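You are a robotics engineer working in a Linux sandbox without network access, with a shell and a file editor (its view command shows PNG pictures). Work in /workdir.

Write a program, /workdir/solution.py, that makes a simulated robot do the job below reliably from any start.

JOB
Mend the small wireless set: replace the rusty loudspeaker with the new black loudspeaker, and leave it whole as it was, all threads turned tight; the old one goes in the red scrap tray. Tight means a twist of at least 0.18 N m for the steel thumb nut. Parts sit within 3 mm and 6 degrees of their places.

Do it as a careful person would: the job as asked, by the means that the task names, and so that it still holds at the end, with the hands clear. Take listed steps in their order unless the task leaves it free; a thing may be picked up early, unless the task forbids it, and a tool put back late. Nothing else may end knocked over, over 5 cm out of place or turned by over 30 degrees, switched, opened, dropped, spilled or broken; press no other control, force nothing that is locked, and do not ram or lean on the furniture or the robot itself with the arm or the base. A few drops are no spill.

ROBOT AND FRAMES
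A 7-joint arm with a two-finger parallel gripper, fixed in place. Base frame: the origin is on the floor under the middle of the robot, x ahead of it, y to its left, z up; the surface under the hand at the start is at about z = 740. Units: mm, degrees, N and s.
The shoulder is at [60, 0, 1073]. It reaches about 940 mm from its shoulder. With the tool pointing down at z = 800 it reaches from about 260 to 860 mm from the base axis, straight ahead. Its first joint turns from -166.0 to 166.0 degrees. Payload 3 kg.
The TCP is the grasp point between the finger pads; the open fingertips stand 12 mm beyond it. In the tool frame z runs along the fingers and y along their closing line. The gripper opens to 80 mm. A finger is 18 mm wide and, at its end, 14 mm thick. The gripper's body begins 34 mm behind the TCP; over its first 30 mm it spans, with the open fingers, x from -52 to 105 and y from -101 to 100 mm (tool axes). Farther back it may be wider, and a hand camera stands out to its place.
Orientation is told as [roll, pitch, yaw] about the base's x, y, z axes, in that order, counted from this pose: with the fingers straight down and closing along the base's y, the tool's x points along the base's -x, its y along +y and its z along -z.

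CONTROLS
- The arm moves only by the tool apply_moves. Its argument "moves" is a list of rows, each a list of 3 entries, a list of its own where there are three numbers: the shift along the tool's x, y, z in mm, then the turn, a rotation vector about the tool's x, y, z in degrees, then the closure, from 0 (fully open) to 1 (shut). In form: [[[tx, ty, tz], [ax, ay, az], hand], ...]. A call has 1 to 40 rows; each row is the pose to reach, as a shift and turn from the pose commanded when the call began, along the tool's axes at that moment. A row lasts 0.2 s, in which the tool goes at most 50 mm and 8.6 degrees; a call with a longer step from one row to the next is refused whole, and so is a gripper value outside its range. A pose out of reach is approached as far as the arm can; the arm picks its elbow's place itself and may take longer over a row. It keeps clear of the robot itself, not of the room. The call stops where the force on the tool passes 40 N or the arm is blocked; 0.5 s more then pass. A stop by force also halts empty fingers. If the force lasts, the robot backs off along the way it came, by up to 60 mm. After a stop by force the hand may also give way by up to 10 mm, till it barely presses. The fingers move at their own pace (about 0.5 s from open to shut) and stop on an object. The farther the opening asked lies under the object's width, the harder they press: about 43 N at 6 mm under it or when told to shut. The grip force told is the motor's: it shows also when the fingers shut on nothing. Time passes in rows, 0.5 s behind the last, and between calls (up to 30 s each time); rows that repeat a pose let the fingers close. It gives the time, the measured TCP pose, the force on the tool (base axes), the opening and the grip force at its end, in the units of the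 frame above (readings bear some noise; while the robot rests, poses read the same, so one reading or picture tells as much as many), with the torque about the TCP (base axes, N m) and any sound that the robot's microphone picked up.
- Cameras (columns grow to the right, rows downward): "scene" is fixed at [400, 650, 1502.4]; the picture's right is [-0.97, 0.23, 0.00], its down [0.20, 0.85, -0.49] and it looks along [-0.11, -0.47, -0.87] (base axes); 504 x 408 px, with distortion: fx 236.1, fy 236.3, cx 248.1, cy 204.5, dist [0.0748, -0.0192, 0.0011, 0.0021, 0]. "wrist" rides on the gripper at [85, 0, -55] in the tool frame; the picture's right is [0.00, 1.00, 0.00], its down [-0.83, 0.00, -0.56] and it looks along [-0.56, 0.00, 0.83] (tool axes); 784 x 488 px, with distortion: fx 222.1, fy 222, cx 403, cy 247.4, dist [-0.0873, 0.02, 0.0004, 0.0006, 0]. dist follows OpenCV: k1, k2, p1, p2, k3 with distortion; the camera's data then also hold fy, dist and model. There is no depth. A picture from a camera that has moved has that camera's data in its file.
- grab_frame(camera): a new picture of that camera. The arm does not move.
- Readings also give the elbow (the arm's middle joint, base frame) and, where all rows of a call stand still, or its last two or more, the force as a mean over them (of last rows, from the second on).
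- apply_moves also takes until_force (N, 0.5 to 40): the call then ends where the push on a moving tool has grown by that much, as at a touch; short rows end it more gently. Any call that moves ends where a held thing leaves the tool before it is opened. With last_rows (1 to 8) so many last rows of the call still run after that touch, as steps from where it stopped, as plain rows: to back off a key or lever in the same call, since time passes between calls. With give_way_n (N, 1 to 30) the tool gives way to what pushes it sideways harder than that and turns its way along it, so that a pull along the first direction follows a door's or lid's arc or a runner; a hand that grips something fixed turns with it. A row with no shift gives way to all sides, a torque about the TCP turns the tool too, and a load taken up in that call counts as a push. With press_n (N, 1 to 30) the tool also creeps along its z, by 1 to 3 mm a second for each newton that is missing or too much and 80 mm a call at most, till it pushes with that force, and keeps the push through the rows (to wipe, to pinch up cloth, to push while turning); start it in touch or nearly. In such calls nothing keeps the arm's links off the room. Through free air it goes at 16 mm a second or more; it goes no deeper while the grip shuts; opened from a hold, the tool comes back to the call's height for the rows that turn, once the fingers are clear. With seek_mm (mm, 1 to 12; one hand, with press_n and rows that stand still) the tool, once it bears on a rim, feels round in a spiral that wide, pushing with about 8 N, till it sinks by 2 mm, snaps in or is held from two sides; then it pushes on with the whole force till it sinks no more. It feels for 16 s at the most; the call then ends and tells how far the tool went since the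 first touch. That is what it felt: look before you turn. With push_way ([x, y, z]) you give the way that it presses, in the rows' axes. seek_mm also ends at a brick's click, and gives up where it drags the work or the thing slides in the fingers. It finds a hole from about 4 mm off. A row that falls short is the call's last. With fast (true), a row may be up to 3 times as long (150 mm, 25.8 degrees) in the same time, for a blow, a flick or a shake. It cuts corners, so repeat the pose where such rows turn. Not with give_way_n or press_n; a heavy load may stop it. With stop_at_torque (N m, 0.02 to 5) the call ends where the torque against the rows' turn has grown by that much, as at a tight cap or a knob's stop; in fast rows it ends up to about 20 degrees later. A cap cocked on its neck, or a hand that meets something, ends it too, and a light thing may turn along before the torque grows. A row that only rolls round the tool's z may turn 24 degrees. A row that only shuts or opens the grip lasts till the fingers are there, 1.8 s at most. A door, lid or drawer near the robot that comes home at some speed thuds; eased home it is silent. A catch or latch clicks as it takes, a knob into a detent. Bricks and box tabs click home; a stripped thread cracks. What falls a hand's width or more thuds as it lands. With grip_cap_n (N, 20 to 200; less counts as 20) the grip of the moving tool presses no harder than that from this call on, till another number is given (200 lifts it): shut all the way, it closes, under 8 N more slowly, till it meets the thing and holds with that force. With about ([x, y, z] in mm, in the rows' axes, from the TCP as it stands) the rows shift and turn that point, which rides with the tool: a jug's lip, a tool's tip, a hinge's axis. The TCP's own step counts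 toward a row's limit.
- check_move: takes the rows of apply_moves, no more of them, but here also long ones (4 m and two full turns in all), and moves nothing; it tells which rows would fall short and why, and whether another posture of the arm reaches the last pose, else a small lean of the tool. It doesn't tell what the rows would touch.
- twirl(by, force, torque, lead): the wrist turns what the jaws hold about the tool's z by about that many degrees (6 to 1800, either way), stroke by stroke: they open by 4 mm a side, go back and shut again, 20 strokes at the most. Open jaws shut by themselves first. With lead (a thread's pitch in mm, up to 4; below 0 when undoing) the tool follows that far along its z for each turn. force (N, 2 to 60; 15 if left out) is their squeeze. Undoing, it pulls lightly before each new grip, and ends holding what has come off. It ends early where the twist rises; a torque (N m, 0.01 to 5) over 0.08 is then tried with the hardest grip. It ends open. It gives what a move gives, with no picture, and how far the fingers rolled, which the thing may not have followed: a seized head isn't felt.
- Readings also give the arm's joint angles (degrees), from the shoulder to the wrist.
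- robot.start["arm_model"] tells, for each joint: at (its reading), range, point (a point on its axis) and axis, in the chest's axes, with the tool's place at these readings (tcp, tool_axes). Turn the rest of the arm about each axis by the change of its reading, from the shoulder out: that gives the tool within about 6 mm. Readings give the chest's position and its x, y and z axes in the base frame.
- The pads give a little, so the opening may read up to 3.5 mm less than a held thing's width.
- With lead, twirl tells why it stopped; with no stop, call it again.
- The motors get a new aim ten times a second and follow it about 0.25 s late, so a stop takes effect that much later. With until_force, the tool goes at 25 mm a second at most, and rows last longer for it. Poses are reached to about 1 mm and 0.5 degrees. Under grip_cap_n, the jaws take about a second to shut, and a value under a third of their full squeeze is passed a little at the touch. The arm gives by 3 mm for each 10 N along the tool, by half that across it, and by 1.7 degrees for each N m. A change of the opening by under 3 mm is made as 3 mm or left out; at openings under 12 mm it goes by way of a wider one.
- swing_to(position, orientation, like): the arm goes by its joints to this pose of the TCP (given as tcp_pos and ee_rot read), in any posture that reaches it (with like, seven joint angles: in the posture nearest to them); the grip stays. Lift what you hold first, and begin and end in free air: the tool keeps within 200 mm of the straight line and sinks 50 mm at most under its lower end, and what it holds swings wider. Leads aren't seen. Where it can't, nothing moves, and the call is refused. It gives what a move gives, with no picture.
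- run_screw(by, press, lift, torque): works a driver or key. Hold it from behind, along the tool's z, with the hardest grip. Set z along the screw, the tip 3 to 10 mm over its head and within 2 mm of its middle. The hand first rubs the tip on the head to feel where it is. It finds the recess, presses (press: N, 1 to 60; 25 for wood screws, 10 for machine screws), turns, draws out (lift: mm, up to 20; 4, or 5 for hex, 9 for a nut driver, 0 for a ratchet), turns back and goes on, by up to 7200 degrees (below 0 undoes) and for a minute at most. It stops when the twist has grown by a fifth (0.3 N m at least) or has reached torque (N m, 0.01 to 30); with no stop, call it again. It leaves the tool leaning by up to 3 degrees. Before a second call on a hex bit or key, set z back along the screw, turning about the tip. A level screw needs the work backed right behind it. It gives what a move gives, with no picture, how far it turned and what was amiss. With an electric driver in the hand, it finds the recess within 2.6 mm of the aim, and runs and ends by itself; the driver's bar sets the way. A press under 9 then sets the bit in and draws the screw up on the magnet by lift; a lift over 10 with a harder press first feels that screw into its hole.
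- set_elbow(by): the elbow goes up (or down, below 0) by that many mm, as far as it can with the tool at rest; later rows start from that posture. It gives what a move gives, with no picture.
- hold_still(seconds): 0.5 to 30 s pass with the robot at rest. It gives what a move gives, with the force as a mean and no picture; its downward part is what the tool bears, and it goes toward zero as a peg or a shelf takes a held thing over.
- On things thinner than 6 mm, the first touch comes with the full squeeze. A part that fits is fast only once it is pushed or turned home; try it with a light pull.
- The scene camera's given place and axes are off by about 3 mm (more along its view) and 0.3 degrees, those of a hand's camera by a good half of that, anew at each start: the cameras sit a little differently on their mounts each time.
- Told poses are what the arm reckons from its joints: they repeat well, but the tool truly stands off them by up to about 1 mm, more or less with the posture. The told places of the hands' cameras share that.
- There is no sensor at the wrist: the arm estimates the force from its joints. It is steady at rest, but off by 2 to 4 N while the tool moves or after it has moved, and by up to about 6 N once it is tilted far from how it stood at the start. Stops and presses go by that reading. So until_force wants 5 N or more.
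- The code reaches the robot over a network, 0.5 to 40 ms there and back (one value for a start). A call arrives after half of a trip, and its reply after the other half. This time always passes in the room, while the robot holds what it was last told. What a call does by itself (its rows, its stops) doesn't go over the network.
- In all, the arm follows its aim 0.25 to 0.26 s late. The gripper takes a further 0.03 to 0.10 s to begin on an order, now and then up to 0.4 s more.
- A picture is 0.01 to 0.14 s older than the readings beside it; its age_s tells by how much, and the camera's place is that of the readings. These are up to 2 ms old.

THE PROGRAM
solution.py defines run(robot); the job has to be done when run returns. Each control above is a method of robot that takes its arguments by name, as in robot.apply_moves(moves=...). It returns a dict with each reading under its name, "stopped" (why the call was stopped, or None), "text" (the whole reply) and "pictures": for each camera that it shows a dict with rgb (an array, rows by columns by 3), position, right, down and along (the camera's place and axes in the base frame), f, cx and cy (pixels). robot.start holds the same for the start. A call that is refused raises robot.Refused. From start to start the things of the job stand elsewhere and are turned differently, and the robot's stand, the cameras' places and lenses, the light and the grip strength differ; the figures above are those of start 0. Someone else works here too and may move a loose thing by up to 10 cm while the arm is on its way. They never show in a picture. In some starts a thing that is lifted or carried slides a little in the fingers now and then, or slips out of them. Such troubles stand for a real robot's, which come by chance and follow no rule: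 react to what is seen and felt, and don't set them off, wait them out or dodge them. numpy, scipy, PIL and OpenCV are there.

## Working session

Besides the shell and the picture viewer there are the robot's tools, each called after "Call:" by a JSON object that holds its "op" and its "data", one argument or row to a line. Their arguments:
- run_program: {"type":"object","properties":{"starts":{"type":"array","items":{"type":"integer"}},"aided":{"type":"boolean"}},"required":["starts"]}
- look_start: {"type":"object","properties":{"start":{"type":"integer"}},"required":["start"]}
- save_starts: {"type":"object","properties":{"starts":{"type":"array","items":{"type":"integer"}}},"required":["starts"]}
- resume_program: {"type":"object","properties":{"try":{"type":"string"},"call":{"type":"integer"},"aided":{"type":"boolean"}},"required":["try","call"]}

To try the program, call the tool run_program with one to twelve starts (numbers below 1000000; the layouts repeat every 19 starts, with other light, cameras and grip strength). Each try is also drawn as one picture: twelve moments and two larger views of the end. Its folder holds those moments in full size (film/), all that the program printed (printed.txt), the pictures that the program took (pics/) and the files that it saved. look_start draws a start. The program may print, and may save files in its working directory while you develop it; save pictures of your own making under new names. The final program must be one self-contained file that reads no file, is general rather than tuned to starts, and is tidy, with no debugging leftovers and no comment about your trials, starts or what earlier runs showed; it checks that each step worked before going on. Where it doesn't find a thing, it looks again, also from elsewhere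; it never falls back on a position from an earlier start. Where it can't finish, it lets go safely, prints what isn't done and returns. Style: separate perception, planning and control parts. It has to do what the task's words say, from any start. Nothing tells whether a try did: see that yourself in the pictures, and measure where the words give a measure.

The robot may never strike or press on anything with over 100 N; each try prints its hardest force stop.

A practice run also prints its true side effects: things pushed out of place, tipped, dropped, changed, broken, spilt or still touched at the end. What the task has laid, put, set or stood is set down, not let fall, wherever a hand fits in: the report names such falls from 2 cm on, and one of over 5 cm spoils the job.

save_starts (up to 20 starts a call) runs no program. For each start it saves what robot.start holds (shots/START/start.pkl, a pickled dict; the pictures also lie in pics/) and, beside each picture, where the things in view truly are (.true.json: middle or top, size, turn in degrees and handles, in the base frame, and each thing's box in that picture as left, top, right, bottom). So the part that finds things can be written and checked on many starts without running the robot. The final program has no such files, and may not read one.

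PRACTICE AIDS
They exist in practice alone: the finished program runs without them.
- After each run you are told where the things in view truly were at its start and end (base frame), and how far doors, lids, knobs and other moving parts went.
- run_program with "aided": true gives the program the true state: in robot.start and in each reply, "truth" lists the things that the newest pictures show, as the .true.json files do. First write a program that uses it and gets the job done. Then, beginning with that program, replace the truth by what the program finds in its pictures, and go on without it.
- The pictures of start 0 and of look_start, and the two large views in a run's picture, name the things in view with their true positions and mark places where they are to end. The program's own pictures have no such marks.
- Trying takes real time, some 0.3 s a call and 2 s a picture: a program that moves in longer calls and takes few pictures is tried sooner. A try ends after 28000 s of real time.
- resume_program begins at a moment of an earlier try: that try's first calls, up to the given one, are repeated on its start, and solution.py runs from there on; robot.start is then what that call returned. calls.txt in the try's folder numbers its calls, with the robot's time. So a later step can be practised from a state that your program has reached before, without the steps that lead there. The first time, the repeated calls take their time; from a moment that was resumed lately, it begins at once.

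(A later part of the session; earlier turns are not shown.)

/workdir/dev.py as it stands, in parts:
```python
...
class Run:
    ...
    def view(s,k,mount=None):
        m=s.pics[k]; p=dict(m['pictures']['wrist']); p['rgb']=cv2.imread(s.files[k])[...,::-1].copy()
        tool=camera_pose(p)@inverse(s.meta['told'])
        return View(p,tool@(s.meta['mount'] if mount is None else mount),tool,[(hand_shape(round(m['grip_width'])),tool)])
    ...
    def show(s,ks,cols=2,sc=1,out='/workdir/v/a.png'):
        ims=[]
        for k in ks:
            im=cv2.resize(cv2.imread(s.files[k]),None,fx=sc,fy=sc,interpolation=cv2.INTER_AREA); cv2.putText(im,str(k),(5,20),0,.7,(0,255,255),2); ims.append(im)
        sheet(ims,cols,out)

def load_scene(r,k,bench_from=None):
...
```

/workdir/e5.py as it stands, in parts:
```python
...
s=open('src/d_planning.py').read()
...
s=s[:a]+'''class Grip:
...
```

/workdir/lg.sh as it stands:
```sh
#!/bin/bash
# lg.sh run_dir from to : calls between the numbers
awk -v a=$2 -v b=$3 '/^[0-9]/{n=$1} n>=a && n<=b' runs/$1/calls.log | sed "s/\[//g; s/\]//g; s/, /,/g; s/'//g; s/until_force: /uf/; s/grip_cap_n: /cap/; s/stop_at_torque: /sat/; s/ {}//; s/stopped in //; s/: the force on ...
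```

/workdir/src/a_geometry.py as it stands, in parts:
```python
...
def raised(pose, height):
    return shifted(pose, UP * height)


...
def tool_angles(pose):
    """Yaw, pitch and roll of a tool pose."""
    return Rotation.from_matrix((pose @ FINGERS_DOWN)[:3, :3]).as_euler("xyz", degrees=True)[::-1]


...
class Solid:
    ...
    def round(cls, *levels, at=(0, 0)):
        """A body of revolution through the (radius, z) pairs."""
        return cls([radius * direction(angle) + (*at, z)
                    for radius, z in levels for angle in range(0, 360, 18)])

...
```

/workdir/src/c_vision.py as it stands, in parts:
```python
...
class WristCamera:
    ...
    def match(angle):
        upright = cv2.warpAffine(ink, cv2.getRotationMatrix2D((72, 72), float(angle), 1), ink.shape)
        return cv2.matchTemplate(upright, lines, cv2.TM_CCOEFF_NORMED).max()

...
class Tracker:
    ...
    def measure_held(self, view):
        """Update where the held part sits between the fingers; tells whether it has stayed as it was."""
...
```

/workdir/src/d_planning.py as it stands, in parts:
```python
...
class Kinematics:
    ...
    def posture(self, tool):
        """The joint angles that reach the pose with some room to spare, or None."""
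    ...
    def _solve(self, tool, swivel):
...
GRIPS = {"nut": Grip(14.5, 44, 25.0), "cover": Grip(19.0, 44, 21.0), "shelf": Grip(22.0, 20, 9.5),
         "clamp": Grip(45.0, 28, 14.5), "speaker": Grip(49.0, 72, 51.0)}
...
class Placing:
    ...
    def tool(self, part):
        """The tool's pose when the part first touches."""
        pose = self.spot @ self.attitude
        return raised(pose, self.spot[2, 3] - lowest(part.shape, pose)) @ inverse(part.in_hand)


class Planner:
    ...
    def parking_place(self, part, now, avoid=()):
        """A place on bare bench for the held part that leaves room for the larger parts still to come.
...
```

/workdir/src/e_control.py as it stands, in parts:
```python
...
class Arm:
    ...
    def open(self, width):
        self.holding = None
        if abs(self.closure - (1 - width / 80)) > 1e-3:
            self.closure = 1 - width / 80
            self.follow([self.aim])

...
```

```bash
cd /workdir && cat > calls.py <<'EOF'
import re,ast,numpy as np
def calls(d):
    out=[]
    for l in open(f'/workdir/runs/{d}/calls.log'):
        m=re.match(r'(\d+) (\w+) (\d+) (\{.*?\}) t([\d.]+) (\[.*?\]) (\[.*?\]) F(\[.*?\]) T(\[.*?\]) w([\d.]+) J(\[.*?\]) ?(.*)',l)
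        if m:
            g=m.groups(); e=ast.literal_eval
            out.append(dict(n=int(g[0]),name=g[1],rows=int(g[2]),opt=e(g[3]),t=float(g[4]),p=np.array(e(g[5])),r=np.array(e(g[6])),F=np.array(e(g[7])),T=np.array(e(g[8])),w=float(g[9]),J=np.array(e(g[10])),stop=g[11]))
    return out
def strokes(d,a,b):
    C=calls(d); tot=0
    for x,y,z in zip(C,C[1:],C[2:]):
        if a<=y['n']<=b and y['w']<27 and x['w']<27 and abs(y['J'][6]-x['J'][6])>20:
            dy=(y['r'][2]-x['r'][2])%360; tot+=dy
            print(y['n'],x['opt'],f"turn {dy:.0f} tot {tot:.0f} ({tot%360:.0f}) z {x['p'][2]}>{y['p'][2]} dxy {np.round(y['p'][:2]-x['p'][:2],1)} w {x['w']}>{y['w']} dT {y['T'][2]-z['T'][2]:.2f} dF {np.round(y['F']-z['F'],1)}")
EOF
python3 -c "
from calls import *
strokes('029_start5',34,85); print(); strokes('029_start5',100,166); print(); strokes('029_start5',178,301)"
```

```text
37 {'grip_cap_n': 200} turn 149 tot 149 (149) z 855.3>855.6 dxy [0.5 0.9] w 24.6>24.6 dT 0.02 dF [ 1.4  3.2 -0.3]
42 {'grip_cap_n': 30} turn 275 tot 424 (64) z 854.4>855.3 dxy [-1.7  0.6] w 25.3>25.3 dT 0.02 dF [-4.4  0.   0.3]
47 {'grip_cap_n': 30} turn 276 tot 700 (340) z 855.1>855.9 dxy [-0.8  0.4] w 25.3>25.3 dT -0.04 dF [-2.9  1.4 -0.2]
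52 {'grip_cap_n': 30} turn 275 tot 975 (255) z 856.1>856.9 dxy [-1.3  0.9] w 24.9>24.8 dT 0.01 dF [-2.3  1.9 -0.8]
57 {'grip_cap_n': 30} turn 275 tot 1250 (170) z 856.6>857.7 dxy [-0.6  0.4] w 24.8>24.8 dT 0.03 dF [-2.4  2.6 -0.1]
62 {'grip_cap_n': 30} turn 275 tot 1525 (85) z 857.7>858.5 dxy [-0.2  0.5] w 25.0>24.8 dT -0.01 dF [-2.7  1.9  0.2]
67 {'grip_cap_n': 30} turn 275 tot 1800 (0) z 858.3>859.2 dxy [-0.4  0.5] w 25.0>24.8 dT 0.05 dF [-2.8  0.5  0.2]
72 {'grip_cap_n': 30} turn 276 tot 2076 (276) z 858.9>860.0 dxy [-0.8  0.9] w 25.1>24.8 dT 0.00 dF [-2.4  1.5 -1.3]
77 {'grip_cap_n': 30} turn 275 tot 2351 (191) z 860.5>861.0 dxy [-0.7  0.6] w 25.0>25.0 dT 0.01 dF [-2.8  0.7  2.6]
82 {'grip_cap_n': 30} turn 276 tot 2627 (107) z 861.0>861.2 dxy [0.  0.2] w 25.3>25.3 dT 0.01 dF [ 0.4 -0.1 -0.1]

102 {'grip_cap_n': 200} turn 148 tot 148 (148) z 855.7>856.2 dxy [ 0.9 -2.5] w 24.8>24.6 dT -0.36 dF [ 1.9 -2.5 -0.4]
107 {'grip_cap_n': 30} turn 275 tot 422 (62) z 855.7>856.1 dxy [-1.1 -2.5] w 25.0>24.9 dT 0.03 dF [-4.7 -5.1 -0.1]
112 {'grip_cap_n': 30} turn 276 tot 699 (339) z 855.8>856.4 dxy [ 0.1 -1.4] w 25.0>24.9 dT 0.07 dF [ 0.5 -4.   0.5]
117 {'grip_cap_n': 30} turn 276 tot 975 (255) z 856.2>857.0 dxy [ 0.4 -2.5] w 25.0>24.8 dT 0.04 dF [ 0.9 -3.8  0.7]
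122 {'grip_cap_n': 30} turn 276 tot 1251 (171) z 857.3>857.6 dxy [ 0.4 -2.4] w 25.2>25.0 dT 0.03 dF [-1.1 -4.7  0.1]
127 {'grip_cap_n': 30} turn 277 tot 1528 (88) z 858.3>858.2 dxy [ 0.3 -2.2] w 25.1>25.0 dT 0.04 dF [ 0.  -4.2 -0.6]
132 {'grip_cap_n': 30} turn 276 tot 1804 (4) z 859.2>859.1 dxy [ 0.3 -2. ] w 25.1>24.9 dT -0.04 dF [ 0.4 -4.6 -0.1]
137 {'grip_cap_n': 30} turn 276 tot 2081 (281) z 860.1>859.9 dxy [ 0.1 -2.7] w 25.0>25.0 dT 0.00 dF [-0.3 -5.4  0.7]
142 {'grip_cap_n': 30} turn 276 tot 2357 (197) z 860.5>860.5 dxy [ 0.6 -3.3] w 25.0>25.0 dT 0.05 dF [ 0.4 -5.7  1. ]
147 {'grip_cap_n': 30} turn 276 tot 2634 (114) z 859.9>860.9 dxy [ 1.  -3.7] w 25.1>25.0 dT -0.10 dF [-1.1  0.3 -0.3]
156 {'grip_cap_n': 60} turn 271 tot 2905 (25) z 860.4>860.7 dxy [ 0.9 -3.3] w 24.5>24.6 dT -0.07 dF [ 0.8 -6.8 -0.1]
161 {'grip_cap_n': 60} turn 276 tot 3181 (301) z 860.6>860.6 dxy [ 0.3 -3.5] w 24.9>24.8 dT -0.07 dF [-1.3 -7.2  0.2]
166 {'grip_cap_n': 60} turn 82 tot 3263 (23) z 860.3>861.4 dxy [-0.7  2.7] w 24.9>0.0 dT -0.09 dF [-2.   0.7  0.7]

181 {'grip_cap_n': 200} turn 148 tot 148 (148) z 856.0>856.5 dxy [0.3 0.2] w 24.6>24.8 dT -0.03 dF [-0.6  0.1  0.3]
186 {'grip_cap_n': 30} turn 278 tot 426 (66) z 855.5>856.3 dxy [0.4 0.6] w 24.8>25.3 dT -0.19 dF [ 0.3 -0.1 -0.7]
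191 {'grip_cap_n': 30} turn 280 tot 705 (345) z 856.5>857.4 dxy [ 0.5 -0.2] w 24.8>25.3 dT -0.18 dF [ 1.2  2.7 -1. ]
196 {'grip_cap_n': 30} turn 279 tot 984 (264) z 857.5>857.8 dxy [0.2 0.7] w 24.8>25.4 dT -0.15 dF [2.3 2.  0.1]
201 {'grip_cap_n': 30} turn 279 tot 1264 (184) z 857.5>858.8 dxy [0.8 0. ] w 24.8>25.3 dT -0.11 dF [1.2 1.1 0.1]
206 {'grip_cap_n': 30} turn 279 tot 1543 (103) z 858.9>859.2 dxy [0.1 0.4] w 24.6>25.2 dT -0.10 dF [ 0.9  0.5 -0.1]
211 {'grip_cap_n': 30} turn 279 tot 1822 (22) z 859.5>860.6 dxy [0.6 0.6] w 24.6>25.3 dT -0.14 dF [3.4 2.9 0. ]
216 {'grip_cap_n': 30} turn 278 tot 2100 (300) z 860.4>860.9 dxy [0.4 0. ] w 24.6>25.2 dT -0.10 dF [ 1.6  0.7 -0.2]
221 {'grip_cap_n': 30} turn 280 tot 2380 (220) z 860.6>861.9 dxy [ 0.4 -0.2] w 24.6>25.0 dT 0.00 dF [-0.1  0.5 -1.8]
230 {'grip_cap_n': 60} turn 273 tot 2654 (134) z 860.9>860.7 dxy [0.  0.6] w 24.6>24.9 dT -0.36 dF [-0.3  0.2  0.6]
235 {'grip_cap_n': 60} turn 279 tot 2932 (52) z 860.4>860.8 dxy [0.2 0.2] w 24.4>24.8 dT -0.29 dF [ 0.1 -0.2  0.9]
240 {'grip_cap_n': 60} turn 278 tot 3210 (330) z 860.7>861.0 dxy [-0.1  0.6] w 24.4>24.8 dT -0.06 dF [-0.4  0.  -0.1]
249 {'grip_cap_n': 60} turn 273 tot 3484 (244) z 860.4>861.2 dxy [0.1 0.6] w 24.6>24.8 dT -0.36 dF [-3.9  1.1  0.3]
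254 {'grip_cap_n': 60} turn 278 tot 3762 (162) z 861.1>861.0 dxy [1.2 0.2] w 24.4>24.5 dT -0.46 dF [ 2.   1.7 -0.1]
259 {'grip_cap_n': 60} turn 278 tot 4040 (80) z 860.7>861.2 dxy [0.1 0.4] w 24.5>24.6 dT -0.22 dF [-0.8  1.9 -0.6]
264 {'grip_cap_n': 60} turn 278 tot 4318 (358) z 860.8>861.1 dxy [0.3 0.3] w 24.5>24.5 dT -0.32 dF [-1.7  0.3  1.6]
269 {'grip_cap_n': 60} turn 279 tot 4597 (277) z 861.0>861.2 dxy [0.  0.1] w 24.6>24.5 dT -0.47 dF [ 1.2  2.8 -0.2]
274 {'grip_cap_n': 60} turn 278 tot 4876 (196) z 860.4>861.5 dxy [-0.1  1. ] w 24.5>24.5 dT -0.19 dF [ 0.6 -0.4 -0.7]
283 {'grip_cap_n': 60} turn 273 tot 5149 (109) z 860.8>860.7 dxy [0.3 0.2] w 24.4>24.5 dT -0.29 dF [ 1.   2.2 -0.6]
288 {'grip_cap_n': 60} turn 278 tot 5427 (27) z 860.7>861.2 dxy [0.  0.2] w 24.6>24.5 dT -0.23 dF [-2.4 -0.4  0.4]
293 {'grip_cap_n': 60} turn 279 tot 5707 (307) z 860.8>860.9 dxy [1.1 0.6] w 24.8>24.5 dT -0.10 dF [0.7 0.8 2.9]
298 {'grip_cap_n': 60} turn 279 tot 5985 (225) z 860.1>861.0 dxy [0.7 0.1] w 24.8>24.5 dT -0.19 dF [ 1.7  0.9 -0.6]
```

```bash
cd /workdir && ./lg.sh 029_start5 146 157 175 | grep -v '#' | awk '{$4="";print}' | cut -c1-150;  python3 -c "
from calls import *
import glob
# every pull test: the call after a shut, with until_force 6..8 and 10 rows going up
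for d in sorted(glob.glob('runs/02[489]_*')):
    d=d[5:]; C=calls(d); s=''
    for x,y in zip(C,C[1:]):
        if x['opt']=={'grip_cap_n':200} and y['opt'].get('until_force') in (6,7,8) and x['w']<27 and x['p'][2]>855 and y['p'][2]>x['p'][2]-1:
            s+=f\" [{y['n']} dz{y['p'][2]-x['p'][2]:.0f}{'*' if y['stop'] else ''}]\"
    print(d,s[:200])
"; python3 -c "
from calls import *
strokes('029_start7',30,260)" | cut -c1-120
```

```text
146 apply 1  t256.8 793.7,166.5,859.9 0.0,-0.1,-76.9 F0.4,0.8,-1.1 T0.02,0.07,0.0 w25.1 J23,52,-15,72,14,58,83
147 apply 12  794.7,162.8,860.9 0.1,0.1,-160.4 F-0.3,-5.6,-0.6 T-0.05,-0.05,0.01 w25.0 J-9,56,32,71,-30,61,-173
148 apply 1  t260.9 794.7,162.9,860.9 0.2,0.1,-160.1 F0.8,-5.9,-0.3 T0.04,0.04,0.11 w24.6 J-9,56,32,71,-30,61,-174
149 apply 10  t262.4 794.6,162.9,860.9 0.3,0.0,-159.8 F-0.3,-0.3,-0.2 T-0.21,-0.04,0.02 w24.5 J-9,56,32,71,-30,61,-174 row 5 TOUCH
150 apply 2  794.7,162.9,860.9 0.3,0.0,-160.1 F0.9,-6.0,-0.5 T0.05,0.04,0.3 w24.6 J-8,56,32,71,-30,61,-174
151 apply 1  795.2,163.0,861.1 0.1,-0.2,-142.0 F0.4,-3.8,-0.7 T-0.36,-0.28,-0.42 w25.0 J-10,57,34,70,-33,62,-191
152 apply 1  795.2,162.9,861.0 0.1,-0.2,-141.9 F-1.0,1.0,-0.7 T-0.2,-0.17,-0.17 w35.9 J-10,57,35,70,-33,62,-191
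153 apply 2  795.2,162.9,861.1 0.1,-0.2,-141.9 F-1.0,1.0,-0.6 T-0.21,-0.16,-0.16 w35.9 J-10,57,35,70,-33,62,-191
154 apply 13  793.8,165.8,859.7 -0.1,0.2,-71.5 F0.3,0.3,-1.8 T-0.09,0.02,-0.12 w35.9 J22,52,-13,72,13,58,78
155 apply 1  t270.4 793.6,166.2,860.4 0.0,0.3,-71.3 F-1.5,0.0,-0.8 T-0.03,-0.28,0.03 w24.5 J22,52,-13,72,13,58,78
156 apply 12  794.5,162.9,860.7 0.1,0.0,-160.2 F0.3,-6.3,-1.0 T-0.08,-0.14,-0.06 w24.6 J-9,56,32,71,-30,61,-174
157 apply 1  794.6,162.9,860.8 0.1,0.0,-160.0 F-0.5,0.5,-0.9 T-0.11,-0.17,0.01 w35.5 J-9,56,32,71,-30,61,-174
024_start0  [84 dz12] [149 dz12]
024_start14  [84 dz11] [149 dz12]
024_start3  [84 dz12] [149 dz11]
024_start7  [84 dz12] [144 dz11]
028_start1  [84 dz12] [149 dz12]
028_start10  [84 dz11] [149 dz12]
028_start11  [84 dz11] [149 dz12]
028_start12  [79 dz12] [144 dz12]
028_start13  [84 dz12] [144 dz12]
028_start16  [84 dz11] [149 dz11]
028_start2  [84 dz12] [149 dz12]
028_start4  [84 dz12] [149 dz12]
028_start5  [84 dz12] [149 dz11]
028_start6  [84 dz12] [149 dz12]
028_start8  [84 dz11] [149 dz12]
028_start9  [84 dz12] [149 dz5*] [168 dz11]
029_start10  [84 dz12] [149 dz12]
029_start15  [84 dz12] [149 dz12]
029_start16  [84 dz12] [149 dz12]
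029_start17  [84 dz12] [149 dz11]
029_start18  [84 dz12] [149 dz12]
029_start4  [84 dz12] [149 dz12]
029_start5  [84 dz11] [149 dz0*] [223 dz0*] [242 dz0*] [276 dz0*] [300 dz0*] [363 dz0*] [382 dz0*] [416 dz0*] [440 dz0*] [503 dz0*] [522 dz0*] [556 dz0*] [580 dz-0*] [643 dz11]
029_start6  [84 dz13] [149 dz12]
029_start7  [84 dz4*] [103 dz0*] [137 dz7*] [161 dz11] [222 dz11]
029_start8  [84 dz12] [149 dz12]
029_start9  [84 dz12] [149 dz11]
37 {'grip_cap_n': 200} turn 148 tot 148 (148) z 854.3>854.6 dxy [0.4 1.3] w 24.5>24.5 dT -0.01 dF [ 4.   4.5 -0.3]
42 {'grip_cap_n': 30} turn 278 tot 426 (66) z 854.3>855.5 dxy [-1.5  0.5] w 25.0>25.0 dT 0.02 dF [-2.9  0.3 -0.1]
47 {'grip_cap_n': 30} turn 279 tot 705 (345) z 855.3>855.9 dxy [-0.4  0.8] w 24.8>24.8 dT 0.02 dF [-4.9  0.2 -0.1]
52 {'grip_cap_n': 30} turn 278 tot 983 (263) z 855.6>856.4 dxy [-0.9  0.5] w 25.0>24.8 dT 0.04 dF [-4.1  1.  -0.8]
57 {'grip_cap_n': 30} turn 279 tot 1262 (182) z 856.3>857.2 dxy [-1.   1.5] w 25.0>24.8 dT 0.04 dF [-3.5 -0.2  0.5]
62 {'grip_cap_n': 30} turn 280 tot 1542 (102) z 857.7>858.5 dxy [-1.1  0.7] w 25.0>25.0 dT 0.02 dF [-3.8  1.5  0.4]
67 {'grip_cap_n': 30} turn 278 tot 1820 (20) z 858.0>858.9 dxy [-1.4  0.6] w 25.0>25.0 dT 0.02 dF [-3.3  0.8 -0.5]
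72 {'grip_cap_n': 30} turn 278 tot 2099 (299) z 859.4>860.4 dxy [-1.   0.7] w 24.8>24.5 dT 0.07 dF [-3.7  2.3 -0.7]
77 {'grip_cap_n': 30} turn 280 tot 2378 (218) z 860.4>860.4 dxy [-0.5  0.5] w 25.0>24.5 dT -0.01 dF [-2.5  1.9  0.1]
82 {'grip_cap_n': 30} turn 279 tot 2657 (137) z 859.9>860.1 dxy [-1.1  0.6] w 25.0>25.0 dT 0.01 dF [ 0.3 -0.1  0. ]
91 {'grip_cap_n': 60} turn 274 tot 2931 (51) z 860.2>860.9 dxy [-0.6  2.1] w 25.0>25.0 dT -0.05 dF [-2.2  3.1  0.4]
96 {'grip_cap_n': 60} turn 279 tot 3210 (330) z 860.2>861.0 dxy [-0.5  2.1] w 25.0>25.0 dT -0.09 dF [-1.7  3.9  0.9]
101 {'grip_cap_n': 60} turn 279 tot 3489 (249) z 860.5>861.2 dxy [-0.8  2.6] w 25.0>25.0 dT 0.02 dF [ 0.4  0.3 -0.4]
110 {'grip_cap_n': 60} turn 273 tot 3763 (163) z 859.7>859.8 dxy [-2.1  0.9] w 24.5>24.5 dT 0.04 dF [-9.   1.   0.5]
115 {'grip_cap_n': 60} turn 278 tot 4041 (81) z 860.2>860.3 dxy [-2.3  1.3] w 24.5>24.5 dT 0.01 dF [-8.3  2.6  1.7]
120 {'grip_cap_n': 60} turn 279 tot 4319 (359) z 860.1>860.0 dxy [-2.5  1.5] w 25.0>25.0 dT -0.06 dF [-9.2  2.7  0.6]
125 {'grip_cap_n': 60} turn 278 tot 4597 (277) z 860.3>860.6 dxy [-3.9  1.4] w 25.0>24.8 dT -0.01 dF [-10.4   0.    1.2]
130 {'grip_cap_n': 60} turn 280 tot 4877 (197) z 860.3>860.5 dxy [-3.4  1.5] w 24.5>24.5 dT 0.03 dF [-9.9 -0.3  1. ]
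135 {'grip_cap_n': 60} turn 279 tot 5155 (115) z 860.4>860.2 dxy [-3.6  1.5] w 24.8>24.5 dT -0.01 dF [-0.8 -0.6  0.8]
144 {'grip_cap_n': 60} turn 274 tot 5429 (29) z 860.8>861.5 dxy [-0.5  0.9] w 24.5>24.5 dT -0.23 dF [-1.7  1.3  2.9]
149 {'grip_cap_n': 60} turn 278 tot 5707 (307) z 861.4>861.5 dxy [0.2 1.1] w 25.0>24.5 dT -0.17 dF [-0.3  1.1  1.4]
154 {'grip_cap_n': 60} turn 279 tot 5986 (226) z 861.6>861.8 dxy [-0.1  0.8] w 25.0>24.5 dT 0.05 dF [-0.5  2.5  1.9]
159 {'grip_cap_n': 60} turn 278 tot 6265 (145) z 861.0>861.6 dxy [0.  0.9] w 24.8>24.5 dT 0.00 dF [ 0.  -0.4 -0.1]
164 {} turn 300 tot 6564 (84) z 883.0>799.9 dxy [ -62.5 -316.4] w 24.5>24.5 dT 0.00 dF [0. 0. 0.]
180 {'grip_cap_n': 200} turn 148 tot 6712 (232) z 854.7>855.1 dxy [-0.2  0.4] w 25.0>24.8 dT 0.00 dF [-5.7 -0.8  0.7]
185 {'grip_cap_n': 30} turn 282 tot 6994 (154) z 855.6>856.2 dxy [0.2 0.3] w 24.8>24.8 dT -0.01 dF [-0.1  0.3  0.4]
190 {'grip_cap_n': 30} turn 283 tot 7277 (77) z 856.6>857.5 dxy [0. 0.] w 25.0>25.0 dT 0.06 dF [0.7 0.5 3.6]
195 {'grip_cap_n': 30} turn 282 tot 7559 (359) z 856.3>857.2 dxy [0.3 0.2] w 25.0>25.0 dT 0.01 dF [-0.3  0.2  0.1]
200 {'grip_cap_n': 30} turn 282 tot 7840 (280) z 858.0>858.6 dxy [-0.8  0.3] w 24.8>24.5 dT 0.01 dF [-0.5  0.5  0.7]
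205 {'grip_cap_n': 30} turn 281 tot 8121 (201) z 858.1>858.9 dxy [-0.1  0.1] w 25.2>25.2 dT 0.02 dF [-0.2  0.8  0.4]
210 {'grip_cap_n': 30} turn 281 tot 8402 (122) z 859.1>859.7 dxy [-0.1  0.2] w 24.8>24.8 dT 0.03 dF [0.  0.3 0.4]
215 {'grip_cap_n': 30} turn 282 tot 8683 (43) z 859.9>861.0 dxy [0.5 0.2] w 24.8>24.5 dT 0.00 dF [0.  1.2 0.4]
220 {'grip_cap_n': 30} turn 281 tot 8965 (325) z 861.2>861.4 dxy [-0.4  0.1] w 25.2>25.2 dT 0.01 dF [1.  0.4 0.3]
225 {} turn 315 tot 9279 (279) z 882.5>799.8 dxy [-191.  -111.2] w 25.0>25.0 dT 0.00 dF [0. 0. 0.]
242 {} turn 15 tot 9295 (295) z 887.2>806.7 dxy [-659.2  312.8] w 21.0>21.0 dT 0.00 dF [0. 0. 0.]
256 {} turn 97 tot 9392 (32) z 942.7>960.8 dxy [47.5 19.8] w 20.5>20.5 dT 0.00 dF [0. 0. 0.]
```

```bash
cd /workdir && for s in 4 5 6 7 9 10 15 16 17 18; do echo -n "$s "; grep " seat new" runs/029_start$s/steps.log | tail -1 | cut -c1-150; done; grep -E "calib" runs/029_start17/steps.log | cut -c1-150; awk '/FIT clamp/{f=1} f&&/FIT back/{exit} f' runs/029_start17/steps.log | grep -v -E "loose|TAKE|INSERT" | cut -c1-140 | head -44
```

```text
4 [315 t516 p59]  seat new loudspeaker True 0.76/1 [ 0.55  1.18  0.    0.07  0.31 -0.  ] err[ 0.1 -0.8 -0. ] dyaw0.4 tilt0.3/0
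5 [788 t1323 p66]  seat new loudspeaker True 0.75/1 [-1.28  0.82  0.    0.36  0.31  0.  ] err[ 0.5  1.4 -0. ] dyaw-0.0 tilt0.5/0
6 [296 t488 p55]  seat new loudspeaker True 0.74/1 [-0.47  1.34  0.    0.2  -0.02  0.  ] err[-0.5 -0.7 -0. ] dyaw3.6 tilt0.2/0
7 [367 t631 p54]  seat new loudspeaker True 0.80/1 [ 1.24  0.96  0.    0.42 -0.36  0.  ] err[ 0.8 -0.2 -0. ] dyaw-1.4 tilt0.6/0
9 [290 t478 p54]  seat new loudspeaker True 0.75/1 [ 0.29 -1.18  0.    0.11  0.35 -0.  ] err[-0.8  0.5 -0. ] dyaw-0.6 tilt0.4/0
10 [287 t468 p53]  seat new loudspeaker True 0.67/1 [ 0.27 -1.02  0.   -0.68  1.56 -0.  ] err[ 0.8  1.  -0. ] dyaw0.2 tilt1.7/0
15 [290 t480 p54]  seat new loudspeaker True 0.72/1 [-0.05 -1.18  0.   -0.07 -0.34  0.  ] err[ 0.3  0.6 -0. ] dyaw-0.5 tilt0.3/0
16 [291 t481 p54]  seat new loudspeaker True 0.81/1 [-1.55 -0.36  0.    0.21  0.47 -0.  ] err[ 0.1  0.2 -0. ] dyaw0.0 tilt0.5/0
17 [293 t469 p54]  seat new loudspeaker True 0.71/1 [ 2.41 -0.68  0.    0.21 -0.47 -0.  ] err[ 0.5  0.4 -0. ] dyaw1.1 tilt0.5/0
18 [300 t482 p55]  seat new loudspeaker True 0.68/1 [-0.06 -0.89  0.    0.11  0.78 -0.  ] err[-0.1 -0.1 -0. ] dyaw3.4 tilt0.8/0
[28 t38 p8]  calib 0.98 [-0.93 -1.83 -1.41  0.08  0.14  0.11] [575.22 325.44 836.39]
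[28 t38 p8]  calib 0.98 [-0.97 -1.77 -1.46  0.09  0.15  0.1 ] [575.22 325.43 836.46]
[293 t469 p54] FIT clamp
[305 t482 p57]  held clamp 0.83/1 [-12.18   0.79  45.68] d [-0.6 -0.8  0.2 -0.4 -0.   0. ] w 14.4 err[-0.4  0.5 -0.5] dyaw0.0 tilt0.5/0
[307 t488 p58]  held clamp 0.82/1 [-11.89   0.76  45.61] d [ 0.1 -0.2  0.2 -0.1 -0.1  0. ] w 14.4 err[0.4 0.6 0.6] dyaw0.0 tilt0.6/0
[307 t488 p58]   cab True 0.92/5 [575.15 325.93] 2.14 err[0.4 0.9 0. ] dyaw0
[309 t490 p59]  held clamp 0.85/1 [-11.82   0.75  45.48] d [ 0.  -0.   0.1  0.1 -0.  -0. ] w 14.4 err[-0.   0.5  0.4] dyaw0.0 tilt0.2/1
[309 t490 p59]   cab+ 0.89/1 [574.99 326.06] 2.12 err[0.2 1.1 0. ] dyaw0
[315 t494 p59]  settle [ 0.63 -0.68 -0.93]
[323 t502 p59]  settle [-0.47  0.72  0.57]
[327 t506 p59]  settle [ 0.23  0.1  -0.13]
[330 t509 p60]  held clamp 0.85/1 [-11.79   0.78  45.4 ] d [-0.  -0.   0.1  0.   0.  -0. ] w 14.4 err[-0.1  0.4  0. ] dyaw0.0 tilt0.2/1
[330 t509 p60]   cab+ 0.88/1 [575.05 326.13] 2.12 err[0.3 1.1 0. ] dyaw0
[332 t510 p60]  settle [ 0.17  0.18 -0.23]
[338 t516 p60]  settle [-0.23 -0.   -0.23]
[339 t518 p60] !probes clamp 5
[344 t527 p61]  seat clamp True 0.93/1 [ 0.15 -0.26  0.26  0.    0.    0.  ] err[0.3 0.2 0.3] dyaw0.0 tilt0.0/0
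[344 t527 p61] FIT clamp
[355 t540 p64]  held clamp 0.86/1 [-12.01   0.95  45.91] d [-0.4 -0.9  0.3 -0.3 -0.   0. ] w 14.1 err[ 0.6  0.8 -0.5] dyaw0.0 tilt0.3/0
[357 t546 p65]  held clamp 0.80/1 [-11.77   0.94  45.85] d [ 0.1 -0.2  0.2 -0.1 -0.1  0. ] w 14.1 err[0.3 0.6 0. ] dyaw0.0 tilt0.3/0
[357 t546 p65]   cab True 0.93/5 [575.25 325.58] 2.09 err[0.5 0.6 0. ] dyaw0
[359 t548 p66]  held clamp 0.82/1 [-11.72   0.95  45.74] d [-0.  -0.   0.1  0.1  0.  -0. ] w 14.1 err[0.2 0.4 0.6] dyaw0.0 tilt0.4/0
[359 t548 p66]   cab+ 0.92/1 [575.42 325.85] 2.1 err[0.7 0.9 0. ] dyaw0
[365 t552 p66]  settle [-0.04 -0.16 -0.4 ]
[373 t560 p66]  settle [ 0.06  1.04 -0.1 ]
[381 t567 p66]  settle [-0.44 -0.37 -0.  ]
[384 t570 p67]  held clamp 0.84/1 [-11.65   0.94  45.68] d [ 0.  -0.   0.1  0.  -0.   0. ] w 14.1 err[0.5 0.2 1. ] dyaw0.0 tilt0.2/1
[384 t570 p67]   cab+ 0.91/1 [575.45 326.02] 2.09 err[0.7 1.  0. ] dyaw0
[386 t571 p67]  settle [-0.07  0.02 -0.51]
[394 t578 p67]  settle [-0.07 -0.46 -0.61]
[395 t580 p67] !probes clamp 5
[400 t589 p68]  seat clamp True 0.96/1 [ 0.26 -0.62  0.07  0.    0.    0.  ] err[0.7 1.  0.1] dyaw0.0 tilt0.0/0
[400 t589 p68] FIT shelf
[412 t602 p71]  held shelf 0.97/1 [ 0.37  0.83 22.41] d [ 0.8 -0.8  0.8  0.1 -0.   0.1] w 9.6 err[-0.2  0.9  0.7] dyaw0.3 tilt0.1/0
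[414 t606 p72]  held shelf 0.86/1 [ 0.39  0.82 22.45] d [ 0.   0.  -0.   0.1 -0.   0. ] w 9.6 err[0.2 0.3 0.6] dyaw0.0 tilt0.3/0
[414 t606 p72]   cab True 0.68/10 [575.14 326.03] 2.14 err[0.4 1.  0. ] dyaw0
[416 t608 p73]  held shelf 0.85/1 [ 0.39  0.82 22.4 ] d [-0.  0.  0.  0.  0.  0.] w 9.6 err[-0.2  0.2 -0. ] dyaw0.1 tilt0.3/0
[416 t608 p73]   cab+ 0.42/1 [575.14 326.03] 2.14 err[0.4 1.  0. ] dyaw0
[422 t613 p73]  settle [-0.44  0.07  0.9 ]
[430 t620 p73]  settle [ 0.26  0.57 -0.4 ]
[438 t627 p73]  settle [ 0.16  0.16 -0.4 ]
[441 t630 p74]  held shelf 0.90/1 [ 0.39  0.77 22.41] d [-0.   0.  -0.   0.1 -0.   0. ] w 9.6 err[0.2 1.2 0.4] dyaw0.0 tilt0.2/0
[441 t630 p74]   cab+ 0.43/1 [575.14 326.03] 2.14 err[0.4 1.  0. ] dyaw0
[443 t632 p74]  settle [-0.15 -0.02 -0.01]
[451 t639 p74]  settle [-0.15  0.59  0.19]
[459 t646 p74]  settle [-0.15  0.11  0.29]
```

```bash
cd /workdir && python3 -c "
from dev import *
r=Run(29,18); r.show([85,86],2)
for k in (85,86): print(r.pics[k]['tcp_pos'],r.pics[k]['ee_rot'])
r=Run(29,8); sc,t,pl=load_scene(r,27); h=sc.held; h.grip=GRIPS['shelf']; v=r.view(27); t.measure_held(v)
P=pl.parking_place(h,v.tool); T=P.tool(h); K=pl.kinematics
for lift in (0,45,90,146): print(lift,T[:3,3],tool_angles(T),K.posture(raised(T,lift)),K._solve(raised(T,lift),0))
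"
```

```text
[539.7, 301.2, 867.5] [0.0, 48.3, 166.9]
[539.2, 302.0, 787.4] [0.0, 48.3, 166.9]
0 [ 60.51 568.65 762.84] [-49.49   0.39  -0.25] [132.02  45.53 -40.   117.36  51.83  36.29 105.47] [  89.94   34.69    0.    121.12    1.15   24.05 -221.61]
45 [ 60.51 568.65 762.84] [-49.49   0.39  -0.25] [131.1   37.46 -40.   120.2   41.67  36.76 111.53] [  89.91   28.49    0.    122.75    0.98   28.61 -221.45]
90 [ 60.51 568.65 762.84] [-49.49   0.39  -0.25] [  49.55   29.77   40.    122.07  -30.26   38.14 -200.28] [  89.89   22.72    0.    123.5     0.84   33.63 -221.32]
146 [ 60.51 568.65 762.84] [-49.49   0.39  -0.25] None [  89.87   16.27    0.    123.12    0.72   40.46 -221.19]
```

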